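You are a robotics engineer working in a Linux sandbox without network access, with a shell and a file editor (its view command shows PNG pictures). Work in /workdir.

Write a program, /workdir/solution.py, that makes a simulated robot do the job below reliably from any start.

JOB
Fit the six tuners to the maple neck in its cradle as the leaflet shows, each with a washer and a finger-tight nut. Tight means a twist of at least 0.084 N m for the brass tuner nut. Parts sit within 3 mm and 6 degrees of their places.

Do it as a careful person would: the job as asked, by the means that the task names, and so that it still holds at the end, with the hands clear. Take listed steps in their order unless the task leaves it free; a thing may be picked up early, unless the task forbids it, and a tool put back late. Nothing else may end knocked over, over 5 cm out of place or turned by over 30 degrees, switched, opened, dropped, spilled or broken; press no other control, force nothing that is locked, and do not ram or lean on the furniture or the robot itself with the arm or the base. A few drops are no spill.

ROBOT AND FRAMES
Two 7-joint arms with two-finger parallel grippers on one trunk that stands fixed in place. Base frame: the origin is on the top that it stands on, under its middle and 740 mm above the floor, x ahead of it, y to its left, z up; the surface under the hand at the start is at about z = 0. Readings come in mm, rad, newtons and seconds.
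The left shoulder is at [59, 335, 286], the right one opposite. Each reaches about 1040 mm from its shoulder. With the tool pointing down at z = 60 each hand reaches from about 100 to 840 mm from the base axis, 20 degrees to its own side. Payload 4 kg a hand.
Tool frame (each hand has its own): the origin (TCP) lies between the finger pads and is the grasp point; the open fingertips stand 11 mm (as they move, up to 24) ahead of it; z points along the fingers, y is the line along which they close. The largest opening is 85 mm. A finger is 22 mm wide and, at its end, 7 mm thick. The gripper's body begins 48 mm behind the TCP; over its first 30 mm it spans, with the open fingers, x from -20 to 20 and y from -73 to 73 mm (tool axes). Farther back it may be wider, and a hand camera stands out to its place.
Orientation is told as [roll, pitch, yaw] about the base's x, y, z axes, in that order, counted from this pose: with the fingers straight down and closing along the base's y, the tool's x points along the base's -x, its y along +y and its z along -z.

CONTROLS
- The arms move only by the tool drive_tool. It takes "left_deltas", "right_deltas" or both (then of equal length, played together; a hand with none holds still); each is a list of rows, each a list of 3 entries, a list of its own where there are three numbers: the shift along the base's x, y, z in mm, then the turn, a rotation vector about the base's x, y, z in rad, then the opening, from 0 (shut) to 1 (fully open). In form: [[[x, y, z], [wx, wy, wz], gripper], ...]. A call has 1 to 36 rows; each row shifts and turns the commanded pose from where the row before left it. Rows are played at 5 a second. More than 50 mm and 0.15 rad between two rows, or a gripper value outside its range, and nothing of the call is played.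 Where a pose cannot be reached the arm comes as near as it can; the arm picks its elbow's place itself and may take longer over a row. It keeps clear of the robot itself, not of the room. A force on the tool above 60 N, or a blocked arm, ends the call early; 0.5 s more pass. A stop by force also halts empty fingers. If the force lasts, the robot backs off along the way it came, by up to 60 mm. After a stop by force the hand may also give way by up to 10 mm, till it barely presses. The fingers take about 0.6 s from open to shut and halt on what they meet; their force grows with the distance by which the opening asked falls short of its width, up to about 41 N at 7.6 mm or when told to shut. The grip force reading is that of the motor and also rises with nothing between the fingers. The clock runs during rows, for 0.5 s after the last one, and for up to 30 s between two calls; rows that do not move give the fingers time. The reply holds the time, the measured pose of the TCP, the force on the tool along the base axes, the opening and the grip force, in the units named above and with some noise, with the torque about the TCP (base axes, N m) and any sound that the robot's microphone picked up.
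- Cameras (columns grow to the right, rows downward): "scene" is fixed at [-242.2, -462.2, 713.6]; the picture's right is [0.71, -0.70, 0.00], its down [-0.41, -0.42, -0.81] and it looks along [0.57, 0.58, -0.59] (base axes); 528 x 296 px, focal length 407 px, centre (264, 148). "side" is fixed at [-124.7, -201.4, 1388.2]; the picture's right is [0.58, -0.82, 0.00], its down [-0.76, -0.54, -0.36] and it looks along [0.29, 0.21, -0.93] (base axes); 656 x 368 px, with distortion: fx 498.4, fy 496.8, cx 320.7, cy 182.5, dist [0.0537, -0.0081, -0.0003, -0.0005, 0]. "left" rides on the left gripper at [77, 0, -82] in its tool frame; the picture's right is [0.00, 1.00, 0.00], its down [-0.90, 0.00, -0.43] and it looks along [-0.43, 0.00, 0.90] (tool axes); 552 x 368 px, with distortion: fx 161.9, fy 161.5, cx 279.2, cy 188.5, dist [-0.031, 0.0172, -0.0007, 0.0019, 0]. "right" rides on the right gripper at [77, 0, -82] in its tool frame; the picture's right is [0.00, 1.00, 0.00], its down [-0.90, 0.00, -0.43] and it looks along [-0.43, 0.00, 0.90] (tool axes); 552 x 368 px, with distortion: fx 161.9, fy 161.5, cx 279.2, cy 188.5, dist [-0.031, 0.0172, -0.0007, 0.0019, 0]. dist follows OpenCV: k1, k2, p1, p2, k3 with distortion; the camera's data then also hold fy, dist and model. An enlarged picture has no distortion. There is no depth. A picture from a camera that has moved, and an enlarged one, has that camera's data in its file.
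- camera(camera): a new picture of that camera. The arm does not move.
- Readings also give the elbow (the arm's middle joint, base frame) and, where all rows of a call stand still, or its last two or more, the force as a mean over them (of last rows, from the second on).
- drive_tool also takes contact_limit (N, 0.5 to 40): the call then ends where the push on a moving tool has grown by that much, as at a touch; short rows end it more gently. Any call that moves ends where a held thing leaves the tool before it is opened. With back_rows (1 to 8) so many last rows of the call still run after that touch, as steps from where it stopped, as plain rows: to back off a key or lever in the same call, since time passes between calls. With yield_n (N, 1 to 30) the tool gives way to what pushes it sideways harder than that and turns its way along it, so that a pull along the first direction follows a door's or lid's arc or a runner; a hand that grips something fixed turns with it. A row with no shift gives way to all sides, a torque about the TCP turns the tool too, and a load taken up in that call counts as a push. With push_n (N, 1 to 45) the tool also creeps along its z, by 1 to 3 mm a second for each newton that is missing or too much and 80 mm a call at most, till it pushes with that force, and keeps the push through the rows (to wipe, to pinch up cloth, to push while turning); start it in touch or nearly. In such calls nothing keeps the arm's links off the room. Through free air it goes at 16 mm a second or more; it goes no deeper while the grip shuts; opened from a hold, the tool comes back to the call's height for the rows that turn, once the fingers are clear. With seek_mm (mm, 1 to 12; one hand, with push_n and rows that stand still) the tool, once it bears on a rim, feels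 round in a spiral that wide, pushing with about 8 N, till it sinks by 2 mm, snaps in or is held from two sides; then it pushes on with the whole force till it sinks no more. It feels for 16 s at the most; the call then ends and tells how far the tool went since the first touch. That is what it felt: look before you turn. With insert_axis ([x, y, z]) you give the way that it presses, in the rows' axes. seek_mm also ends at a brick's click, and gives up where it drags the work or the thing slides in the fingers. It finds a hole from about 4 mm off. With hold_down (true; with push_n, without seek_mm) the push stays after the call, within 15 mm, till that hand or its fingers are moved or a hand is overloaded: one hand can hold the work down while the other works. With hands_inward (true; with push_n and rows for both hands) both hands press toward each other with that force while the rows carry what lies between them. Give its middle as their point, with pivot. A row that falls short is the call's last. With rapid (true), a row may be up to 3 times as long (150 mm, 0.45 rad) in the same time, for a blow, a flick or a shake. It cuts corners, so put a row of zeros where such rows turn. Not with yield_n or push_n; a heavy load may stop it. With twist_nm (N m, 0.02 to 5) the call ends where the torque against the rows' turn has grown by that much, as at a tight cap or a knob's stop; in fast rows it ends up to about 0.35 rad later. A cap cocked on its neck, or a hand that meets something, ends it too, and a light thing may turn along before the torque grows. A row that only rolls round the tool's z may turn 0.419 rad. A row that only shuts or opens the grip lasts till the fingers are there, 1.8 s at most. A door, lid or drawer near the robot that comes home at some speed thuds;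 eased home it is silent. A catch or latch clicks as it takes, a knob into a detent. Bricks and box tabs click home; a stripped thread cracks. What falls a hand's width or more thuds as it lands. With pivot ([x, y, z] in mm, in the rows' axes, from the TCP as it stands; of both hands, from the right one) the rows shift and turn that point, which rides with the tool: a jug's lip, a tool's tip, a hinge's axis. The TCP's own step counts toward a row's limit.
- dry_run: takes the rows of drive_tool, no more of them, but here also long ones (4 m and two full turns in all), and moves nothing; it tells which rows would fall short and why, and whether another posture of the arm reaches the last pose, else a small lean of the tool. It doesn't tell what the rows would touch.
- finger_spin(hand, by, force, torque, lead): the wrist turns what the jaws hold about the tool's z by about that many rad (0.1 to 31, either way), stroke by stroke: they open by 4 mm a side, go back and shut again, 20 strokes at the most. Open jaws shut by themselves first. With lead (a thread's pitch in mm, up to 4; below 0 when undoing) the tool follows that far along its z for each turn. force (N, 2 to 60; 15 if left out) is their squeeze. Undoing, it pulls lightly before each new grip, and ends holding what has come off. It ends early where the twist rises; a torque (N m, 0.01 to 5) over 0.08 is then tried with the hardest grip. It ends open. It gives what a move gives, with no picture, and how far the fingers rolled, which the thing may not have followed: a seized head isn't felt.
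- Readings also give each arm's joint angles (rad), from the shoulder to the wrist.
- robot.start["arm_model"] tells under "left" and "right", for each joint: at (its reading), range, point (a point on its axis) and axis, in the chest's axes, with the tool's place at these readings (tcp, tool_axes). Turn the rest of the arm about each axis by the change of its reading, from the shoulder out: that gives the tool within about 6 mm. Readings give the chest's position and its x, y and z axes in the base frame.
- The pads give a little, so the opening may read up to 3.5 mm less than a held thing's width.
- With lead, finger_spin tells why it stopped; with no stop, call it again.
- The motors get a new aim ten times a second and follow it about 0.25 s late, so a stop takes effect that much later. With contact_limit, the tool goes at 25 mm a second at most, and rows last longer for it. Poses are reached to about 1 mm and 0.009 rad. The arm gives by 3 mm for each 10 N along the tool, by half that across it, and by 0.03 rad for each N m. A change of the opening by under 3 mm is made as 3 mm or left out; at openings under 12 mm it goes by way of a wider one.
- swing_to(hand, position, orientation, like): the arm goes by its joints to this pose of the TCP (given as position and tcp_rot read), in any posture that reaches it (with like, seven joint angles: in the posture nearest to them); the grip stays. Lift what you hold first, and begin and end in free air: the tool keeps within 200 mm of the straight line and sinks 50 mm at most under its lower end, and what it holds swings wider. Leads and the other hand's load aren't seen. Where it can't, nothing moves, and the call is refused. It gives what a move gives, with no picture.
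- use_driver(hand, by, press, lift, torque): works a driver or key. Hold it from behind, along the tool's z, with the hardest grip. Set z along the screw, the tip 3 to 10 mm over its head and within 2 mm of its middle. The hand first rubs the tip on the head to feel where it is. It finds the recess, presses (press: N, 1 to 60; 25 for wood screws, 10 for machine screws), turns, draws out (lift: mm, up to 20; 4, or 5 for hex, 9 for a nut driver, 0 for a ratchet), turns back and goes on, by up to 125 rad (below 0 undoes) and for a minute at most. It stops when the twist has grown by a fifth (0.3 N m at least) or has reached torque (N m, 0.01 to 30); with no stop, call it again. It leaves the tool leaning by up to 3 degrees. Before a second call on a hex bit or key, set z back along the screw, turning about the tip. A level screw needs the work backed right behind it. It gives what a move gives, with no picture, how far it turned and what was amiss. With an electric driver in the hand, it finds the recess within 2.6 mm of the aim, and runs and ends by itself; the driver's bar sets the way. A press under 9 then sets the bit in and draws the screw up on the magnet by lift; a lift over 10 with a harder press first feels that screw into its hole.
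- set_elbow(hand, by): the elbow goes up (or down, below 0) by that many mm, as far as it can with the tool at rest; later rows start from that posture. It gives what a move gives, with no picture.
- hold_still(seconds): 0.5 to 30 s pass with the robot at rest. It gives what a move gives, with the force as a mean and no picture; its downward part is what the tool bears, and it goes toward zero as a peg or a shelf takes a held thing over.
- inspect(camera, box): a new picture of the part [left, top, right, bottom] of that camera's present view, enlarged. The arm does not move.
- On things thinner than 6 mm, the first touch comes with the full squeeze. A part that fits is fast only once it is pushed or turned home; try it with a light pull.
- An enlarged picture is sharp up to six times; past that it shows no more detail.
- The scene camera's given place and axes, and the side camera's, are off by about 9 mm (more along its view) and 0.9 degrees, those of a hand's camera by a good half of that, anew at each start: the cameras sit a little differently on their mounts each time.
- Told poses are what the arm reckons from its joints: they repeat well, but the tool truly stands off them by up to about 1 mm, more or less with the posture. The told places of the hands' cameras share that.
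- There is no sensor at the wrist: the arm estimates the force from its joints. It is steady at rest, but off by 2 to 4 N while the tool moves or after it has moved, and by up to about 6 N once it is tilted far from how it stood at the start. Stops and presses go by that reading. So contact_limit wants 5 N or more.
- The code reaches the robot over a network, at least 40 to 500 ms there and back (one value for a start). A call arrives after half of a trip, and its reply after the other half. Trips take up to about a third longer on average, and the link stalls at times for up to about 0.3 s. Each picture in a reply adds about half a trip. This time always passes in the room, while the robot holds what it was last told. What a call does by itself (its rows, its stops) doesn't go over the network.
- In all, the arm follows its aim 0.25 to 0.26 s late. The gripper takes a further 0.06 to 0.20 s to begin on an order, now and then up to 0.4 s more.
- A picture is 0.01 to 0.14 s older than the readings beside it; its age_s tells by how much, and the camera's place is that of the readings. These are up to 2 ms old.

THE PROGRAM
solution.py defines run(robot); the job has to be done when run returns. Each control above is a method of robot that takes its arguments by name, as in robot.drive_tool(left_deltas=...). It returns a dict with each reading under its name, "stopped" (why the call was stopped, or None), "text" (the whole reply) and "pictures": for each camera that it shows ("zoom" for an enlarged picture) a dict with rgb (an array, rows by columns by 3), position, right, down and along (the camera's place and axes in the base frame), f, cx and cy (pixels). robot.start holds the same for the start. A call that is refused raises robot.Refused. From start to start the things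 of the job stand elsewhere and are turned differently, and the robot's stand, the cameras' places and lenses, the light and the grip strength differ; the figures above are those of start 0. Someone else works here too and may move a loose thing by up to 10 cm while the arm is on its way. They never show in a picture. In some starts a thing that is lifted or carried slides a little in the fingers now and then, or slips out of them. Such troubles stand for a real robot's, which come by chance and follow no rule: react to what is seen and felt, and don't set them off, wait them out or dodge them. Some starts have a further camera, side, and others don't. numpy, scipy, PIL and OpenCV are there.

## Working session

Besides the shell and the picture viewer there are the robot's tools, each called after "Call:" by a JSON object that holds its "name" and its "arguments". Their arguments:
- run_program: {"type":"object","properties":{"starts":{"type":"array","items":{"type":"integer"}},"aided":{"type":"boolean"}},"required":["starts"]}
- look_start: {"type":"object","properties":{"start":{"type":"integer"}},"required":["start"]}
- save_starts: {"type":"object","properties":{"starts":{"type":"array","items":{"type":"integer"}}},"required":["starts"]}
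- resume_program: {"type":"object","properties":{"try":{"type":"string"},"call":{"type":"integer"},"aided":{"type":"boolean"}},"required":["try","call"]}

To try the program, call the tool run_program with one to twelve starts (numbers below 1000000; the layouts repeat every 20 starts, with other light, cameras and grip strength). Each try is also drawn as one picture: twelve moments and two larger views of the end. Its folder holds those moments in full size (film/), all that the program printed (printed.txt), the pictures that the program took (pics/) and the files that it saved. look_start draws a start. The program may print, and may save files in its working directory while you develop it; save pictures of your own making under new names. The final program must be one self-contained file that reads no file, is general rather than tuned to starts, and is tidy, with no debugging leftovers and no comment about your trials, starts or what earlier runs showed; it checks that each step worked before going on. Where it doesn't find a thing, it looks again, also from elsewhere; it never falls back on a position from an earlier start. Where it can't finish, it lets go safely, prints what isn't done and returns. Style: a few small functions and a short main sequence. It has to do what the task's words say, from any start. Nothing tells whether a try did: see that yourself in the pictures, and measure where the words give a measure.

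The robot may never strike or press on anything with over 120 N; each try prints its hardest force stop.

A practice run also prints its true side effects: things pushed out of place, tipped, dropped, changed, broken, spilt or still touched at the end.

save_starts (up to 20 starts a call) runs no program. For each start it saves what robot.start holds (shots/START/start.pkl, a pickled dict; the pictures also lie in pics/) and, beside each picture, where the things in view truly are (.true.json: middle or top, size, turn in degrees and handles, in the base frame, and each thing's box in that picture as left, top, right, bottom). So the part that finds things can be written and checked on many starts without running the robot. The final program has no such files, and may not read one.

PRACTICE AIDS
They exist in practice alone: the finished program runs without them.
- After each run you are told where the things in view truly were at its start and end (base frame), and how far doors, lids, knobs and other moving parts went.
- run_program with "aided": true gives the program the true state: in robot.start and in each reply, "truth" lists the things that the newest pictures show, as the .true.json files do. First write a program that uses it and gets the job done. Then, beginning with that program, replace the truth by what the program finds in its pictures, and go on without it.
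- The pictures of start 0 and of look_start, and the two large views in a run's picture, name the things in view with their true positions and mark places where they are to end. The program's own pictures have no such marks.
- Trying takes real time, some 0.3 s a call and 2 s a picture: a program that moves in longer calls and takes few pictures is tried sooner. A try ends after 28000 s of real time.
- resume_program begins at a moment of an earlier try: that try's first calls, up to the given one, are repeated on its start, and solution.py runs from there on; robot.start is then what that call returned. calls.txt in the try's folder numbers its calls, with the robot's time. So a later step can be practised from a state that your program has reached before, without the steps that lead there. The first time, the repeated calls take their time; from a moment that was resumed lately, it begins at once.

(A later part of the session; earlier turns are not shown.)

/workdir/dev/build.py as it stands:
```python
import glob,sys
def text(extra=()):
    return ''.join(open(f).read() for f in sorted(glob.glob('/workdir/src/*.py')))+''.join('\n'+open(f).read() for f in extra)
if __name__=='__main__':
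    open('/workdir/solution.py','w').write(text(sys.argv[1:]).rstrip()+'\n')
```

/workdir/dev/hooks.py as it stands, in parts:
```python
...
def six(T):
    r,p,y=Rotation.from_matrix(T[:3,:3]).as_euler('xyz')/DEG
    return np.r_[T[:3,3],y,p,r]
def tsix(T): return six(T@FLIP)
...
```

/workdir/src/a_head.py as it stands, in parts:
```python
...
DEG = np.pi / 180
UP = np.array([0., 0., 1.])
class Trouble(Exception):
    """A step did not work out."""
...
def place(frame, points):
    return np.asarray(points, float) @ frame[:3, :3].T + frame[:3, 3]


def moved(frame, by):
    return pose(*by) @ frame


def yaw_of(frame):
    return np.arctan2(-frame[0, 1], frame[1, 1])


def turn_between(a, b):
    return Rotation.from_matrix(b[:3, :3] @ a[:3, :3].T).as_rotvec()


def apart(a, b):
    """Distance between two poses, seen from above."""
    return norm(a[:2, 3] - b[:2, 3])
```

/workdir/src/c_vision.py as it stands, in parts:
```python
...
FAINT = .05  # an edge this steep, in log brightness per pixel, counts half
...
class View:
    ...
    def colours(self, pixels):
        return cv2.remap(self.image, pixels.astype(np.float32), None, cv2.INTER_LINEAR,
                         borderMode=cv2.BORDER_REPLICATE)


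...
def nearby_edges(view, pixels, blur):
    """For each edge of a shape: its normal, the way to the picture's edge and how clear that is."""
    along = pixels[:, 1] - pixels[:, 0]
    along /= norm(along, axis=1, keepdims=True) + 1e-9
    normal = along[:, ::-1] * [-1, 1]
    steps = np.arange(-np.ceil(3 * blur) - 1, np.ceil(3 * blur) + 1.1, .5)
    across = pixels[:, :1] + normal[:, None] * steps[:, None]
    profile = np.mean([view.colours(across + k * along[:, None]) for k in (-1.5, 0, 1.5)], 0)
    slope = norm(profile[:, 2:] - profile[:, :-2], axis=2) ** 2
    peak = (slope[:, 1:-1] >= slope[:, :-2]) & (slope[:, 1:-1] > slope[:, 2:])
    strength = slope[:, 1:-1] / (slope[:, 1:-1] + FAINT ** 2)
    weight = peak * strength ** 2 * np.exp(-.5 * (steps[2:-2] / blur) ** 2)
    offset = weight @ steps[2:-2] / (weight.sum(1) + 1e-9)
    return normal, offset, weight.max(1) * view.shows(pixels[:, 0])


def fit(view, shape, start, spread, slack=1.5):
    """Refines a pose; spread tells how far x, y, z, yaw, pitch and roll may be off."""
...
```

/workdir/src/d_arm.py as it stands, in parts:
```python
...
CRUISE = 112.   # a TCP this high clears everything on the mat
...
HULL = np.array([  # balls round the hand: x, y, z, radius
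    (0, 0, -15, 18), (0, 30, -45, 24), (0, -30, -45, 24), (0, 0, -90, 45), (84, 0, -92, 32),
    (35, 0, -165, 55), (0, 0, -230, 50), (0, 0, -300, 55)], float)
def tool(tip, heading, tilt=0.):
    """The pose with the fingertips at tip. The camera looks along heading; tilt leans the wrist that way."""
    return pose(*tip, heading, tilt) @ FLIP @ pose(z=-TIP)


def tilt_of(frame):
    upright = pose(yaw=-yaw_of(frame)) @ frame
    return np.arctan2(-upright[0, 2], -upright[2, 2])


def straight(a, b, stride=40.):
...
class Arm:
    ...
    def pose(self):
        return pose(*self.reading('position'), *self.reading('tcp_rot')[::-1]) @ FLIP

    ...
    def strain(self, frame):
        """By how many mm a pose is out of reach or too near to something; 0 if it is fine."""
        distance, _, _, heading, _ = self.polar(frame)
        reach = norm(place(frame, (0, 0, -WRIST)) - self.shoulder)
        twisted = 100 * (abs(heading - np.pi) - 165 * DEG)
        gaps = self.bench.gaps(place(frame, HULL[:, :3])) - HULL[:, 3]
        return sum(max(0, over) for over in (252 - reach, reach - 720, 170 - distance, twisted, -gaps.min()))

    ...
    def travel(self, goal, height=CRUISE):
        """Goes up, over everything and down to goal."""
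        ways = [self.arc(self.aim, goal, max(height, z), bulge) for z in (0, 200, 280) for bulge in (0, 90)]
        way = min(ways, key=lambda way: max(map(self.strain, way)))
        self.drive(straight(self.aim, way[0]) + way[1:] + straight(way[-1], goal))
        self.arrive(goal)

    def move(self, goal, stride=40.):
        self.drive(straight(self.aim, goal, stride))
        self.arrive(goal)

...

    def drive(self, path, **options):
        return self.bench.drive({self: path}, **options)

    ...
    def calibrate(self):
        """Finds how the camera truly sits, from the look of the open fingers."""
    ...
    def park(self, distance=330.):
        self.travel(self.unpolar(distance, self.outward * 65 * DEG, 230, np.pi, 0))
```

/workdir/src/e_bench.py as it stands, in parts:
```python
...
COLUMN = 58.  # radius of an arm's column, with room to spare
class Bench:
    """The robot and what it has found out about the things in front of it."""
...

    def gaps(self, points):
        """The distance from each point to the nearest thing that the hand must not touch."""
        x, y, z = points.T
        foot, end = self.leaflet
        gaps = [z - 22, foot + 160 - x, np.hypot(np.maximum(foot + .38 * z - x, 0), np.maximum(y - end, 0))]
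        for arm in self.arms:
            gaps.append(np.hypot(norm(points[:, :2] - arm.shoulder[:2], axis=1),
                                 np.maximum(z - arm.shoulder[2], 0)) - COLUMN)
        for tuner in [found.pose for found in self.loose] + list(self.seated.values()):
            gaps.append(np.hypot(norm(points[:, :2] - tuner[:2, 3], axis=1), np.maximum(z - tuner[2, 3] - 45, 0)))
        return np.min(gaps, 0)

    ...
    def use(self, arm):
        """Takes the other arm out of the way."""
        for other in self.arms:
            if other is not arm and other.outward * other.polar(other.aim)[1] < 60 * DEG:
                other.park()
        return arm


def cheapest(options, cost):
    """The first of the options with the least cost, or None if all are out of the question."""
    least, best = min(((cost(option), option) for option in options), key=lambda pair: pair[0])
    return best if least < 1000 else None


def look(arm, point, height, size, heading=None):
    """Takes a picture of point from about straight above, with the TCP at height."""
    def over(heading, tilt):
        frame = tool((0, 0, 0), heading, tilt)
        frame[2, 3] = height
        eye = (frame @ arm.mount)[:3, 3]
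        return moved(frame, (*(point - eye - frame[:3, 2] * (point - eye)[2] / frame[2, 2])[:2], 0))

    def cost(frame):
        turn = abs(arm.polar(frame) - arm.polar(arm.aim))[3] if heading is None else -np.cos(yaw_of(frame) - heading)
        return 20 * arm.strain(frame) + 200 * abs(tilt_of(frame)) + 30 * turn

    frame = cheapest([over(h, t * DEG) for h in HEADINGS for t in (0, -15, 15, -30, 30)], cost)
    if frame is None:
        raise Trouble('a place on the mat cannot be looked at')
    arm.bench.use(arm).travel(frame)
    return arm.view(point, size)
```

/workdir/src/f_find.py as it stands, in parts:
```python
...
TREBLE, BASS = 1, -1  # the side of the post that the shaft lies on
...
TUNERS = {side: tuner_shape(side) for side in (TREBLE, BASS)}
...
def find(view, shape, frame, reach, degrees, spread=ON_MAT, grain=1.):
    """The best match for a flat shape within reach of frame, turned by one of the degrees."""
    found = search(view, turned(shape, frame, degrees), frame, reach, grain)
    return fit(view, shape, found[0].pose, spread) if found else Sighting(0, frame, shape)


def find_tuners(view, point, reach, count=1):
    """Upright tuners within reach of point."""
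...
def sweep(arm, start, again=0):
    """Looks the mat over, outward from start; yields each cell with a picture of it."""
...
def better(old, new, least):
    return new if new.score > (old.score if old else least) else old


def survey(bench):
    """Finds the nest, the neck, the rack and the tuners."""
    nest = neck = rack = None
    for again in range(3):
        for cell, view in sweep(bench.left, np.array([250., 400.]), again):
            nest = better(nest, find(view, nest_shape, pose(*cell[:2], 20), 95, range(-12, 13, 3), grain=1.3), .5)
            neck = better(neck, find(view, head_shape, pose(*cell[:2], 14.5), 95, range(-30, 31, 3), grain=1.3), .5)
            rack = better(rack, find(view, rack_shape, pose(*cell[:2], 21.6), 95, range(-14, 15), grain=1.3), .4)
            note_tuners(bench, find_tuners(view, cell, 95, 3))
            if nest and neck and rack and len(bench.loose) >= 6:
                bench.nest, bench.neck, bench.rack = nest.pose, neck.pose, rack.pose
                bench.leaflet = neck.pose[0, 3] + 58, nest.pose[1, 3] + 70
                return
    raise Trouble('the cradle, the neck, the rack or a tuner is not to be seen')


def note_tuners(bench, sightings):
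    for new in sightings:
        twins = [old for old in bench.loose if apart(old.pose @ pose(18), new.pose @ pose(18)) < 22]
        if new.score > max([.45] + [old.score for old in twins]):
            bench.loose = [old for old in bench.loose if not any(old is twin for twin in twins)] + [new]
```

View /workdir/view/a.png

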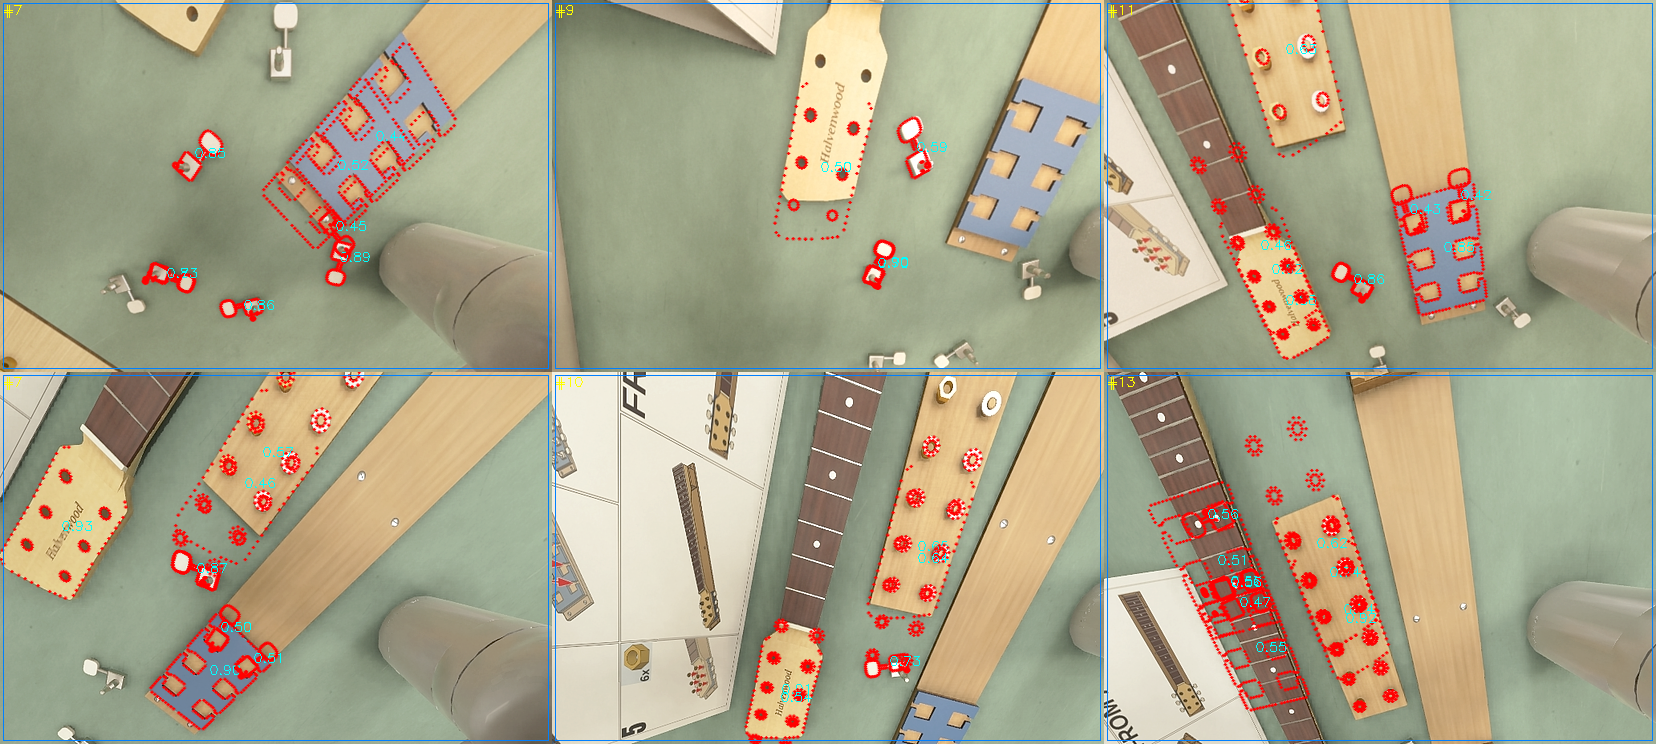

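```bash
cd /workdir && python3 - <<'E'
s=open('src/c_vision.py').read()
s=s.replace('''    profile = np.mean([view.colours(across + k * along[:, None]) for k in (-1.5, 0, 1.5)], 0)
    slope = norm(profile[:, 2:] - profile[:, :-2], axis=2) ** 2
''','''    profiles = np.array([view.colours(across + k * along[:, None]) for k in (-1.5, 0, 1.5)])
    slope = ((profiles[:, :, 2:] - profiles[:, :, :-2]).mean(0) ** 2).sum(2)
    askew = ((profiles[2] - profiles[0])[:, 2:-2] ** 2).sum(2)
''').replace("(slope[:, 1:-1] + FAINT ** 2)","(slope[:, 1:-1] + askew / 4 + FAINT ** 2)")
open('src/c_vision.py','w').write(s)

s=open('src/e_bench.py').read()
a=s.index('    def gaps('); b=s.index('    def drive(')
s=s[:a]+'''    def boxes(self):
        """What stands on the mat, as (pose, lowest corner, highest corner)."""
        boxes = [(self.nest, (-44, -545, -20), (44, 92, 0)), (self.neck, (-39, -540, -14), (39, 82, 0)),
                 (self.neck, (-28, -540, 0), (28, -86, 16)), (self.rack, (-31, -116, -21), (31, 116, 4))]
        for tuner in [found.pose for found in self.loose] + list(self.seated.values()):
            boxes += [(tuner, (-4, -4, 0), (4, 4, 45)), (tuner, (-8, -16, 0), (44, 16, 12))]
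        return [box for box in boxes if box[0] is not None]

    def gaps(self, points):
        """The distance from each point to the nearest thing that stands on the bench."""
        x, y, z = np.transpose(points)
        foot, end = self.leaflet
        gaps = [foot + 160 - x, np.hypot(np.maximum(foot + .38 * z - x, 0), np.maximum(y - end, 0))]
        for arm in self.arms:
            beside = np.hypot(x - arm.shoulder[0], y - arm.shoulder[1])
            gaps.append(np.hypot(beside, np.maximum(z - arm.shoulder[2], 0)) - COLUMN)
        for frame, low, high in self.boxes():
            within = (points - frame[:3, 3]) @ frame[:3, :3]
            gaps.append(norm(within - np.clip(within, low, high), axis=1))
        return np.min(gaps, 0)

'''+s[b:]
a=s.index('def cheapest'); b=s.index('def look')
s=s[:a]+'''def cheapest(options, cost, strain):
    """The cheapest of the options that are free of strain, or None."""
    return next((option for option in sorted(options, key=cost) if not strain(option)), None)


'''+s[b:]
s=s.replace("return 20 * arm.strain(frame) + 200 * abs(tilt_of(frame)) + 30 * turn","return 7 * abs(tilt_of(frame)) + turn").replace("30)], cost)","30)], cost, arm.strain)")
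open('src/e_bench.py','w').write(s)

s=open('src/d_arm.py').read()
s=s.replace("(0, 0, -15, 18), (0, 30, -45, 24), (0, -30, -45, 24),","(0, 30, -45, 22), (0, -30, -45, 22),")
open('src/d_arm.py','w').write(s)

s=open('src/f_find.py').read()
a=s.index('def survey'); b=s.index('def note_tuners')
s=s[:a]+'''def survey(bench):
    """Finds the nest, the neck, the rack and the tuners."""
    nest = neck = rack = None
    for again in range(3):
        for cell, view in sweep(bench.left, np.array([250., 0.]), again):
            nest = better(nest, find(view, nest_shape, pose(*cell[:2], 20), 95, range(-12, 13, 3), grain=1.3), .6)
            neck = better(neck, find(view, head_shape, pose(*cell[:2], 14.5), 95, range(-30, 31, 3), grain=1.3), .7)
            rack = better(rack, find(view, rack_shape, pose(*cell[:2], 21.6), 95, range(-14, 15), grain=1.3), .6)
            note_tuners(bench, find_tuners(view, cell, 95, 3))
        if nest and neck and rack and len(bench.loose) >= 6:
            bench.nest, bench.neck, bench.rack = nest.pose, neck.pose, rack.pose
            bench.leaflet = neck.pose[0, 3] + 58, nest.pose[1, 3] + 70
            return
    raise Trouble('the cradle, the neck, the rack or a tuner is not to be seen')


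'''+s[b:]
s=s.replace("max([.45]","max([.58]")
open('src/f_find.py','w').write(s)
E
cat > src/g_tuners.py <<'E'

# ---------------------------------------------------------------- tuners

POCKET_DEPTH = 6.
POST_OPENING = 26.
POST_GRIPS = [tool((0, 0, max(18, 14.5 + 11 * abs(np.sin(tilt * DEG)))), heading, tilt * DEG)
              for heading in HEADINGS for tilt in (0, 9, -9, 15, -15, 21, -21, 27, -27, 32, -32)]


def side_of(tuner):
    return TREBLE if tuner.shape is TUNERS[TREBLE] else BASS


def seat(nest, side, row):
    """A tuner's pose in its pocket: key outward, shaft in the slot."""
    return nest @ pose(0, 42 * row, -POCKET_DEPTH, np.pi * (side == TREBLE)) @ pose(21.5, -1.5 * side)


def strain_at(arm, frame):
    """The strain of working at frame, which is reached from above."""
    return arm.strain(frame) or arm.strain(moved(frame, UP * (CRUISE - frame[2, 3])))


def awkward(bench, tuner, grip):
    """A grip is best upright, with the key toward the camera and with room for the fingers."""
    room = bench.gaps(place(tuner @ grip, [(0, -20, 14), (0, 20, 14)])).min()
    return 4 * abs(tilt_of(grip)) + .5 * np.cos(yaw_of(grip)) + max(0, 12 - room)


def plan_tuner(bench, tuner, goals):
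    """The arm, the grip and the goal for taking a tuner straight to one of the goals, or None."""
    options = [(arm, grip, goal) for arm in bench.arms for grip in POST_GRIPS for goal in goals
               if np.cos(yaw_of(grip)) < .3]
    return cheapest(options, lambda o: awkward(bench, tuner, o[1]) + (o[0] is bench.right),
                    lambda o: strain_at(o[0], o[2] @ o[1]) or strain_at(o[0], tuner @ o[1]))


def free_spots(bench):
    """Bare places on the mat, nearest to the nest first."""
    spots = place(bench.nest, list(itertools.product(range(-120, 300, 30), range(-90, 300, 30), [-10])))
    spots = spots[bench.gaps(spots) > 55] * [1, 1, 0]
    return sorted(spots, key=lambda spot: norm(spot - bench.nest[:3, 3]))


def plan_stopover(bench, tuner, goals):
    """As plan_tuner, but to a place on the mat from which the goals can be reached."""
    arm, grip = cheapest(itertools.product(bench.arms, POST_GRIPS), lambda o: awkward(bench, tuner, o[1]),
                         lambda o: strain_at(o[0], tuner @ o[1])) or (None, None)
    for spot, yaw in itertools.product(free_spots(bench) if arm else [], HEADINGS[::3]):
        stop = pose(*spot, yaw)
        if not strain_at(arm, stop @ grip) and plan_tuner(bench, stop, goals):
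            return arm, grip, stop
    raise Trouble('a tuner is out of reach')


def lower(arm, goal, limit=6):
    """Feels its way to goal; gives how far short of it the hand met something."""
    arm.drive(straight(arm.aim, goal, 1.4), contact_limit=limit)
    return arm.pose[2, 3] - goal[2, 3]


def take_tuner(arm, tuner, grip):
    """Grips the tuner by its post and lifts it; gives its pose in the hand."""
    arm.opening = POST_OPENING
    arm.bench.use(arm).travel(moved(tuner.pose @ grip, UP * 45))
    middle = place(tuner.pose, (16, 0, 15))
    seen = find_tuners(arm.view(middle, 90), middle, 25)
    if not seen or seen[0].score < .45 or seen[0].shape is not tuner.shape or \
            norm(turn_between(seen[0].pose, tuner.pose)) > 10 * DEG:
        raise Trouble('a tuner is not where it was')
    goal = seen[0].pose @ grip
    arm.move(moved(goal, UP * 32))
    if arm.drive(straight(arm.aim, goal, 5), contact_limit=10):
        raise Trouble('the fingers met something beside a tuner')
    held = inv(arm.pose) @ seen[0].pose
    held[1, 3] = 0
    arm.grip(0)
    if not 3.5 < arm.width < 9.5:
        raise Trouble('the fingers missed a tuner')
    return held


def set_tuner(arm, shape, held, goal):
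    """Carries the tuner over goal, looks how it lies in the hand, and stands it there."""
    bench = arm.bench
    arm.travel(moved(goal @ inv(held), UP * 14))
    view = arm.view(goal[:3, 3], 130)
    seen = fit(view, shape, arm.pose @ held, np.array([1, 1, 0, .05, 0, 0]))
    nest = fit(view, nest_shape, bench.nest, np.array([1, 1, 0, .003, 0, 0]))
    print('   in hand %.2f' % seen.score, six(inv(arm.pose @ held) @ seen.pose), 'nest %.2f' % nest.score, six(inv(bench.nest) @ nest.pose))
    held = inv(arm.pose) @ seen.pose
    if nest.score > .5 and goal[2, 3] > 5:
        goal = nest.pose @ inv(bench.nest) @ goal
    arm.move(moved(goal @ inv(held), UP * 9))
    short = lower(arm, moved(goal @ inv(held), UP * -4)) - 4
    print('   short', short, six(inv(goal) @ arm.pose @ held))
    arm.grip(POST_OPENING)
    arm.move(moved(arm.aim, UP * 45))
    seen = fit(arm.view(place(goal, (16, 0, 15)), 90), shape, goal, np.array([2, 2, 0, .1, 0, 0]))
    print('   set %.2f' % seen.score, six(inv(goal) @ seen.pose))
    return seen


def fit_tuner(bench, tuner):
    side = side_of(tuner)
    goals = {(side, row): seat(bench.nest, side, row) for row in (-1, 0, 1) if (side, row) not in bench.seated}
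    arm, grip, goal = plan_tuner(bench, tuner.pose, goals.values()) or plan_stopover(bench, tuner.pose, goals.values())
    print('tuner', side, six(tuner.pose)[:4], arm.side, tsix(grip)[3:5], six(goal)[:4])
    held = take_tuner(arm, tuner, grip)
    bench.loose = [other for other in bench.loose if other is not tuner]
    seen = set_tuner(arm, tuner.shape, held, goal)
    pocket = [key for key in goals if goals[key] is goal]
    if pocket:
        bench.seated[pocket[0]] = seen.pose
    else:
        bench.loose.append(seen)


def fit_tuners(bench):
    while len(bench.seated) < 6:
        fit_tuner(bench, min(bench.loose, key=lambda tuner: apart(tuner.pose, bench.nest)))

E
cat > dev/e1.py <<'E'
def main(robot):
    global VERBOSE
    b=Bench(robot)
    for arm in b.arms[::-1]:
        m=arm.mount; arm.park(); print(arm.side,arm.calibrate(),six(inv(m)@arm.mount))
    try: survey(b)
    finally:
        for t in b.loose: print('tuner',t.shape is TUNERS[1],'%.2f'%t.score,six(t.pose@pose(18))[:4])
    print('nest',six(b.nest),'neck',six(b.neck),'rack',six(b.rack))
    VERBOSE=True
    fit_tuner(b, min(b.loose, key=lambda tuner: apart(tuner.pose, b.nest)))
    VERBOSE=False
    fit_tuners(b)
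    b.left.park()
E
python3 dev/build.py dev/hooks.py dev/e1.py
```

```text
(no output)
```

Call:
{"name": "run_program", "arguments": {"starts": [17], "aided": true}}

```text
start 17: the program ran to its end; ended at 222 s after 118 calls; force stops 0; side effects: none; picture: runs/008_start17/film.png
truly, at the start (base frame, mm): fretted maple neck middle [417.0, 298.0, 15.0], turned -90.0 degrees; bass side tuner middle [297.0, 463.0, 22.0], turned -67.0 degrees; tuner washer middle [288.0, 364.0, 21.0], turned -86.0 degrees; bass side tuner middle [305.0, 645.0, 22.0], turned -68.0 degrees; tuner washer middle [290.0, 325.0, 21.0], turned -86.0 degrees; bass side tuner middle [194.0, 759.0, 22.0], turned 104.0 degrees; tuner washer middle [293.0, 285.0, 21.0], turned -86.0 degrees; treble side tuner middle [63.0, 588.0, 22.0], turned 118.0 degrees; tuner washer middle [295.0, 245.0, 21.0], turned -86.0 degrees; treble side tuner middle [278.0, 766.0, 22.0], turned 83.0 degrees; tuner washer middle [298.0, 205.0, 21.0], turned -86.0 degrees; treble side tuner middle [343.0, 901.0, 22.0], turned -64.0 degrees; tuner washer middle [300.0, 165.0, 21.0], turned -86.0 degrees; brass tuner nut middle [329.0, 367.0, 23.0], turned -86.0 degrees; brass tuner nut middle [332.0, 327.0, 23.0], turned -86.0 degrees; brass tuner nut middle [335.0, 287.0, 23.0], turned -86.0 degrees
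truly, at the end (base frame, mm): fretted maple neck middle [417.0, 298.0, 15.0], turned -90.0 degrees; bass side tuner middle [246.0, 501.0, 36.0], turned -90.0 degrees; tuner washer middle [288.0, 364.0, 21.0], turned -86.0 degrees; bass side tuner middle [249.0, 544.0, 34.0], turned -87.0 degrees; tuner washer middle [290.0, 325.0, 21.0], turned -86.0 degrees; bass side tuner middle [246.0, 585.0, 36.0], turned -90.0 degrees; tuner washer middle [293.0, 285.0, 21.0], turned -86.0 degrees; treble side tuner middle [168.0, 544.0, 36.0], turned -91.0 degrees; tuner washer middle [295.0, 245.0, 21.0], turned -86.0 degrees; treble side tuner middle [167.0, 585.0, 36.0], turned -90.0 degrees; tuner washer middle [298.0, 205.0, 21.0], turned -86.0 degrees; treble side tuner middle [168.0, 502.0, 36.0], turned -90.0 degrees; tuner washer middle [300.0, 165.0, 21.0], turned -86.0 degrees; brass tuner nut middle [329.0, 367.0, 23.0], turned -86.0 degrees; brass tuner nut middle [332.0, 327.0, 23.0], turned -86.0 degrees; brass tuner nut middle [335.0, 287.0, 23.0], turned -86.0 degrees
0.6  -0.34  0.   -0.82  0.    0.  ]
tuner -1 [ 212.34  759.15    0.   -166.59] left [180.  -0.] [228.45 589.97  14.    -0.03]
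   in hand 0.67 [-0.3   0.2   0.   -0.29  0.    0.  ] nest 0.61 [ 0.11 -1.44  0.   -0.06  0.    0.  ]
#90 drive_tool {'left_deltas': 10, 'contact_limit': 6} t 175.9 ('l', [229.2, 588.6, 55.8], [0.005, 0.009, 3.14], 'F', [0.3, 0.1, 0.1], 'T', [-0.25, -0.13, -0.02], 'w', 9.3, 27.0) STOP stopped in row 10 (left hand): the force on the tool changed by as much as was asked; the commanded pose now lies on the row's line, as far along as the tool got ["stopped in row 10 (left hand): the force on the tool changed by as much as was asked; the commanded pose now lies on the row's line, as far along as the tool got"]
   short 0.10064399360059184 [ 0.76  0.07  0.1  -0.22 -0.17 -0.17]
   set 0.66 [0.22 0.06 0.   0.18 0.   0.  ]
tuner 1 [260.92 764.76   0.    -6.83] left [180.  -0.] [185.45 590.    14.   179.97]
   in hand 0.69 [ 0.    0.17 -0.   -0.19  0.    0.  ] nest 0.56 [-0.79 -1.4   0.   -0.04  0.    0.  ]
#102 drive_tool {'left_deltas': 10, 'contact_limit': 6} t 196.3 ('l', [184.5, 588.2, 55.6], [-0.002, -0.004, 0.007], 'F', [-0.5, -1.4, 1.2], 'T', [0.14, -0.09, 0.08], 'w', 9.3, 26.8) STOP stopped in row 10 (left hand): the force on the tool changed by as much as was asked; the commanded pose now lies on the row's line, as far along as the tool got ["stopped in row 10 (left hand): the force on the tool changed by as much as was asked; the commanded pose now lies on the row's line, as far along as the tool got"]
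   short -0.10000000000000142 [ 0.56  0.66 -0.1  -0.02  0.23  0.11]
   set 0.63 [0.8  0.24 0.   0.09 0.   0.  ]
tuner 1 [ 357.19  911.27   -0.   -154.79] left [180.   9.] [185.41 506.    14.   179.97]
   in hand 0.67 [-0.1  -0.03  0.    0.44  0.    0.  ] nest 0.58 [-0.79 -1.4   0.    0.01  0.    0.  ]
#114 drive_tool {'left_deltas': 10, 'contact_limit': 6} t 214.9 ('l', [188.8, 504.8, 55.3], [0.003, 0.162, 0.0], 'F', [1.3, -0.7, 0.3], 'T', [0.12, 0.08, -0.01], 'w', 9.3, 26.8) STOP stopped in row 8 (left hand): the force on the tool changed by as much as was asked; the commanded pose now lies on the row's line, as far along as the tool got ["stopped in row 8 (left hand): the force on the tool changed by as much as was asked; the commanded pose now lies on the row's line, as far along as the tool got"]
   short 0.5997627677371469 [-0.05 -0.36  0.61  0.17 -0.17 -0.06]
   set 0.59 [-0.1  -0.61  0.    0.03  0.    0.  ]
real 89 calls 118
```

```bash
cd /workdir; ls; ls src dev runs; wc -l src/*.py; cat src/a_head.py src/b_shapes.py src/c_vision.py
```

```text
dev
pics
runs
shots
solution.py
src
start0
view
dev:
build.py
core.py
e1.py
fing.py
fitlib.py
geo.py
hooks.py
logview.py
m1.py
m2.py
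mont.py
nestfit.pkl
nestfit.py
show.py
t1.py
t2.py
t3.py
t4.py
t5.py
xlib.py

runs:
002_start0
003_start0
004_start0
005_start1
005_start11
005_start17
005_start18
005_start3
005_start4
005_start5
005_start7
006_start17
007_start0
007_start17
008_start17

src:
a_head.py
b_shapes.py
c_vision.py
d_arm.py
e_bench.py
f_find.py
g_tuners.py
   51 src/a_head.py
  112 src/b_shapes.py
  122 src/c_vision.py
  161 src/d_arm.py
   80 src/e_bench.py
   70 src/f_find.py
  122 src/g_tuners.py
  718 total
"""Fits six tuners to a guitar neck: tuners into the nest, neck over the posts, washers, nuts.

Lengths are in mm, angles in rad, and poses are 4 x 4 matrices in the base frame. Things are found
by laying the edges of their shapes over the pictures of the hand cameras.
"""
import itertools
from collections import namedtuple

import cv2
import numpy as np
from numpy.linalg import inv, norm
from scipy import fft, ndimage
from scipy.spatial.transform import Rotation

DEG = np.pi / 180
UP = np.array([0., 0., 1.])


class Trouble(Exception):
    """A step did not work out."""


# ---------------------------------------------------------------- poses

def pose(x=0., y=0., z=0., yaw=0., pitch=0., roll=0.):
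    matrix = np.eye(4)
    matrix[:3, :3] = Rotation.from_euler('xyz', [roll, pitch, yaw]).as_matrix()
    matrix[:3, 3] = x, y, z
    return matrix


def place(frame, points):
    return np.asarray(points, float) @ frame[:3, :3].T + frame[:3, 3]


def moved(frame, by):
    return pose(*by) @ frame


def yaw_of(frame):
    return np.arctan2(-frame[0, 1], frame[1, 1])


def turn_between(a, b):
    return Rotation.from_matrix(b[:3, :3] @ a[:3, :3].T).as_rotvec()


def apart(a, b):
    """Distance between two poses, seen from above."""
    return norm(a[:2, 3] - b[:2, 3])


# ---------------------------------------------------------------- shapes
# A shape takes the eye's place in its own frame and gives its edges: pairs of close points.

def line(*corners, step=2.5):
    edges = []
    for a, b in zip(np.array(corners[:-1], float), np.array(corners[1:], float)):
        count = max(1, round(norm(b - a) / step))
        at = a + np.outer((np.arange(count) + 1) / (count + 1), b - a)
        edges.append(np.stack([at, at + .1 * (b - a) / norm(b - a)], 1))
    return np.concatenate(edges)


def flat(corners, z, step=2.5):
    return line(*[(x, y, z) for x, y in corners], step=step)


def ring(x, y, z, radius, count=16, stretch=1., squareness=2.):
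    angle = (np.arange(count)[:, None] + [.5, .51]) * 2 * np.pi / count
    cos, sin = np.cos(angle), np.sin(angle)
    radius = radius / (abs(cos) ** squareness + abs(sin) ** squareness) ** (1 / squareness)
    return np.stack([x + radius * cos, y + stretch * radius * sin, z + 0 * angle], -1)


def rod(a, b, radius, eye):
    side = np.cross(np.subtract(b, a), eye - a)
    side *= radius / norm(side)
    return np.concatenate([line(a + side, b + side), line(a - side, b - side)])


def facing(edges, eye):
    """How squarely the eye sees the wall under each edge of an anticlockwise outline."""
    outward, sight = np.cross(edges[:, 1] - edges[:, 0], UP), eye - edges[:, 0]
    return (outward * sight).sum(1) / norm(outward, axis=1) / norm(sight, axis=1)


def both_sides(edges, axis):
    return np.concatenate([edges, edges * np.where(np.arange(3) == axis, -1, 1)])


def finger_shape(eye):
    """The open fingers and the palm, in the tool frame."""
    side = [(10.93, y, z) for y, z in ((44.3, 0), (44.3, -27.03), (49.54, -27.03), (49.54, 7.23), (44.3, 7.23))]
    return both_sides(np.concatenate([
        line(*side[:2], step=4), line(*side[1:3], step=1.3), line(*side[2:4], step=3), line(*side[3:], step=1.7),
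        line((7.6, 55.77, -16), (7.6, 55.77, -26)),
        line((-10.93, 42.85, 4), (-10.93, 42.85, -26), step=3),
        line((6, 42.85, 10.4), (-6, 42.85, 10.4), step=3),
        line((10.15, 8, -49.17), (10.15, 14.5, -49.17), step=1.1)]), 1)


def nest_shape(eye):
    """The top of the blue nest; the origin is at its middle."""
    corners = [(0, -67.5), (43, -67.5)]
    for y in (-42, 0, 42):
        corners += [(43, y - 7.9), (35.5, y - 7.9), (35.5, y - 11), (12.5, y - 11), (12.5, y + 11),
                    (35.5, y + 11), (35.5, y - 1.1), (43, y - 1.1)]
    return both_sides(flat(corners + [(43, 69.5), (0, 69.5)], 0, 5), 0)


def tuner_body(side):
    """Key, shaft and housing; the origin is under the post and x points to the key."""
    def shape(eye):
        eye = eye * [1, side, 1]
        key = ring(35.2, 6, 6.25, 8.66, 28, 1.21, 3.1)
        key[..., 2] -= 2 * np.tanh(6 * facing(key, eye))[:, None]
        housing = flat([(13.2, -8.3), (13.2, 11.3), (-7.8, 11.3), (-7.8, -8.3), (13.2, -8.3)], 11.3)
        shaft = rod((15, 6, 6.25), (26, 6, 6.25), 1.75, eye)
        return np.concatenate([key, housing, shaft]) * [1, side, 1]
    return shape


def tuner_shape(side):
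    def shape(eye):
        return np.concatenate([tuner_body(side)(eye), ring(0, 0, 45, 2, 10),
                               rod((0, 0, 22), (0, 0, 33), 4, eye)])
    return shape


HOLES = [(x, y) for y in (-42, 0, 42) for x in (-22, 22)]


def head_shape(eye):
    """The face of the headstock; the origin is amid the holes and y points to the tip."""
    outline = flat([(28, -68), (37, -59), (36.7, 2), (39, 73), (29, 81), (-12, 71), (-39, 61),
                    (-36.7, 2), (-37, -59), (-28, -68)], 0, 8)
    return np.concatenate([outline] + [ring(x, y, 0, 5.1, 12) for x, y in HOLES])


def neck_shape(eye):
    sides = both_sides(line((21.5, -92, 14), (27.5, -537, 14), step=10), 0)
    dots = [ring(0, y, 14, 3, 8) for y in (-175.5, -234.5, -287, -334)]
    return np.concatenate([head_shape(eye), sides] + dots)


def washer_shape(eye):
    """The origin is on the top face, as for the nut."""
    rim = ring(0, 0, 0, 8, 28)
    rim[..., 2] -= 1.6 * (facing(rim, eye) > 0)[:, None]
    return np.concatenate([rim, ring(0, 0, 0, 4.35, 16)])


def rack_shape(eye):
    """The six washers and six nuts on their pegs; the origin is amid them."""
    pegs = itertools.product(((-21, 0, 8), (21, 4.4, 6.9)), range(-100, 101, 40))
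    return np.concatenate([ring(x, y, z, radius, 10) for (x, z, rim), y in pegs for radius in (rim, 4.35)])


def nut_shape(eye):
    corners = [(7.5 * np.cos(a), 7.5 * np.sin(a)) for a in np.arange(7) * 60 * DEG]
    return np.concatenate([flat(corners, 0, 1.5), ring(0, 0, 0, 4.35, 16)])


# ---------------------------------------------------------------- seeing

FAINT = .05  # an edge this steep, in log brightness per pixel, counts half
Sighting = namedtuple('Sighting', 'score pose shape')


def score_of(sighting):
    return sighting.score


def camera_pose(picture):
    matrix = pose(*picture['position'])
    axes = np.column_stack([picture['right'], picture['down'], picture['along']])
    matrix[:3, :3] = Rotation.from_matrix(axes).as_matrix()
    return matrix


class View:
    """An undistorted picture with the pose of its camera."""

    def __init__(self, picture, camera):
        self.camera = camera
        self.focal, self.centre = picture['f'], np.array([picture['cx'], picture['cy']]) - .5
        self.image = np.log(picture['rgb'].astype(np.float32) + 20)
        self.free = np.pad(np.ones(np.subtract(self.image.shape[:2], 6), np.uint8), 3)

    def hide(self, frame, *spans):
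        """Leaves out what lies behind a box."""
        corners = self.pixels(frame, list(itertools.product(*spans))).astype(np.int32)
        cv2.fillConvexPoly(self.free, cv2.convexHull(corners), 0)

    def eye(self, frame):
        return place(inv(frame), self.camera[:3, 3])

    def pixels(self, frame, points):
        ahead = place(inv(self.camera) @ frame, points)
        return self.centre + self.focal * ahead[..., :2] / np.maximum(ahead[..., 2:], 1)

    def shows(self, pixels):
        cells = np.clip(pixels, 0, np.subtract(self.free.shape[::-1], 1)).astype(int)
        return self.free[cells[..., 1], cells[..., 0]] > 0

    def colours(self, pixels):
        return cv2.remap(self.image, pixels.astype(np.float32), None, cv2.INTER_LINEAR,
                         borderMode=cv2.BORDER_REPLICATE)


def edge_field(view, frame, ticks):
    """Edges on the frame's xy plane, as complex numbers of twice their normal's angle."""
    fine = np.add.outer(ticks, np.array([-.25, .25]) * (ticks[1] - ticks[0])).ravel()
    pixels = view.pixels(frame, np.stack(np.meshgrid(fine, fine, 0.), -1)[:, :, 0])
    image = cv2.resize(view.colours(pixels), (len(ticks),) * 2, interpolation=cv2.INTER_AREA)
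    slope = (cv2.Sobel(image, -1, 1, 0) + 1j * cv2.Sobel(image, -1, 0, 1)) / 8
    field = (slope ** 2).sum(2) * view.shows(pixels[::2, ::2])
    return ndimage.gaussian_filter(field / (abs(field) + FAINT ** 2), .7).astype(np.complex64)


def search(view, guesses, frame, reach, grain=1., count=1):
    """Slides each guess (shape, pose) over the frame's xy plane; gives the best matches."""
    eye, outlines = view.eye(frame), []
    for shape, guess in guesses:
        edges = place(inv(frame) @ guess, shape(view.eye(guess)))
        outlines.append((eye + (edges - eye) * eye[2] / (eye[2] - edges[..., 2:]))[..., :2])
    size = fft.next_fast_len(2 * int((reach + max(abs(o).max() for o in outlines)) / grain) + 4)
    ticks = (np.arange(size) - size // 2) * grain
    field = fft.fft2(edge_field(view, frame, ticks))
    best, winner = np.zeros((size, size)), np.zeros((size, size), int)
    for index, outline in enumerate(outlines):
        stamp = np.zeros((size, size), np.complex64)
        cells = np.round(outline[:, 0] / grain).astype(int)
        normal = (outline[:, 1] - outline[:, 0]) @ [1j, -1]
        np.add.at(stamp, (cells[:, 1], cells[:, 0]), (normal / abs(normal)) ** 2 / len(cells))
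        score = fft.ifft2(field * fft.fft2(stamp).conj()).real
        winner[score > best] = index
        best = np.maximum(best, score)
    best[np.hypot(*np.meshgrid(ticks, ticks)) > reach] = 0
    rows, columns = np.nonzero((best == ndimage.maximum_filter(best, int(12 / grain))) & (best > 0))
    found = []
    for i in np.argsort(-best[rows, columns])[:count]:
        shape, guess = guesses[winner[rows[i], columns[i]]]
        shift = frame[:3, :2] @ ticks[[columns[i], rows[i]]]
        found.append(Sighting(best[rows[i], columns[i]], moved(guess, shift), shape))
    return found


def nearby_edges(view, pixels, blur):
    """For each edge of a shape: its normal, the way to the picture's edge and how clear that is."""
    along = pixels[:, 1] - pixels[:, 0]
    along /= norm(along, axis=1, keepdims=True) + 1e-9
    normal = along[:, ::-1] * [-1, 1]
    steps = np.arange(-np.ceil(3 * blur) - 1, np.ceil(3 * blur) + 1.1, .5)
    across = pixels[:, :1] + normal[:, None] * steps[:, None]
    profiles = np.array([view.colours(across + k * along[:, None]) for k in (-1.5, 0, 1.5)])
    slope = ((profiles[:, :, 2:] - profiles[:, :, :-2]).mean(0) ** 2).sum(2)
    askew = ((profiles[2] - profiles[0])[:, 2:-2] ** 2).sum(2)
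    peak = (slope[:, 1:-1] >= slope[:, :-2]) & (slope[:, 1:-1] > slope[:, 2:])
    strength = slope[:, 1:-1] / (slope[:, 1:-1] + askew / 4 + FAINT ** 2)
    weight = peak * strength ** 2 * np.exp(-.5 * (steps[2:-2] / blur) ** 2)
    offset = weight @ steps[2:-2] / (weight.sum(1) + 1e-9)
    return normal, offset, weight.max(1) * view.shows(pixels[:, 0])


def fit(view, shape, start, spread, slack=1.5):
    """Refines a pose; spread tells how far x, y, z, yaw, pitch and roll may be off."""
    change, probes = np.zeros(6), np.diag([.1, .1, .1, .001, .001, .001])
    middle = place(start, shape(view.eye(start))[:, 0].mean(0))
    scale = view.focal / norm(middle - view.camera[:3, 3])
    sharp = max(1., .2 * scale)
    for blur in np.r_[np.geomspace(max(slack * scale, sharp), sharp, 8), [sharp] * 3]:
        frame = start @ pose(*change)
        edges = shape(view.eye(frame))
        pixels = view.pixels(frame, edges)
        normal, offset, weight = nearby_edges(view, pixels, blur)
        shifts = [view.pixels(start @ pose(*change + p), edges[:, 0]) - pixels[:, 0] for p in probes]
        slopes = (np.array(shifts) * normal).sum(2).T / probes.diagonal() * spread
        weighted = slopes.T * weight / blur ** 2
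        change = spread * np.linalg.solve(weighted @ slopes + np.eye(6), weighted @ (
            offset + slopes @ (change / np.maximum(spread, 1e-9))))
    score = weight.sum() / max(view.shows(pixels[:, 0]).sum(), .6 * len(weight))
    return Sighting(score, start @ pose(*change), shape)
```

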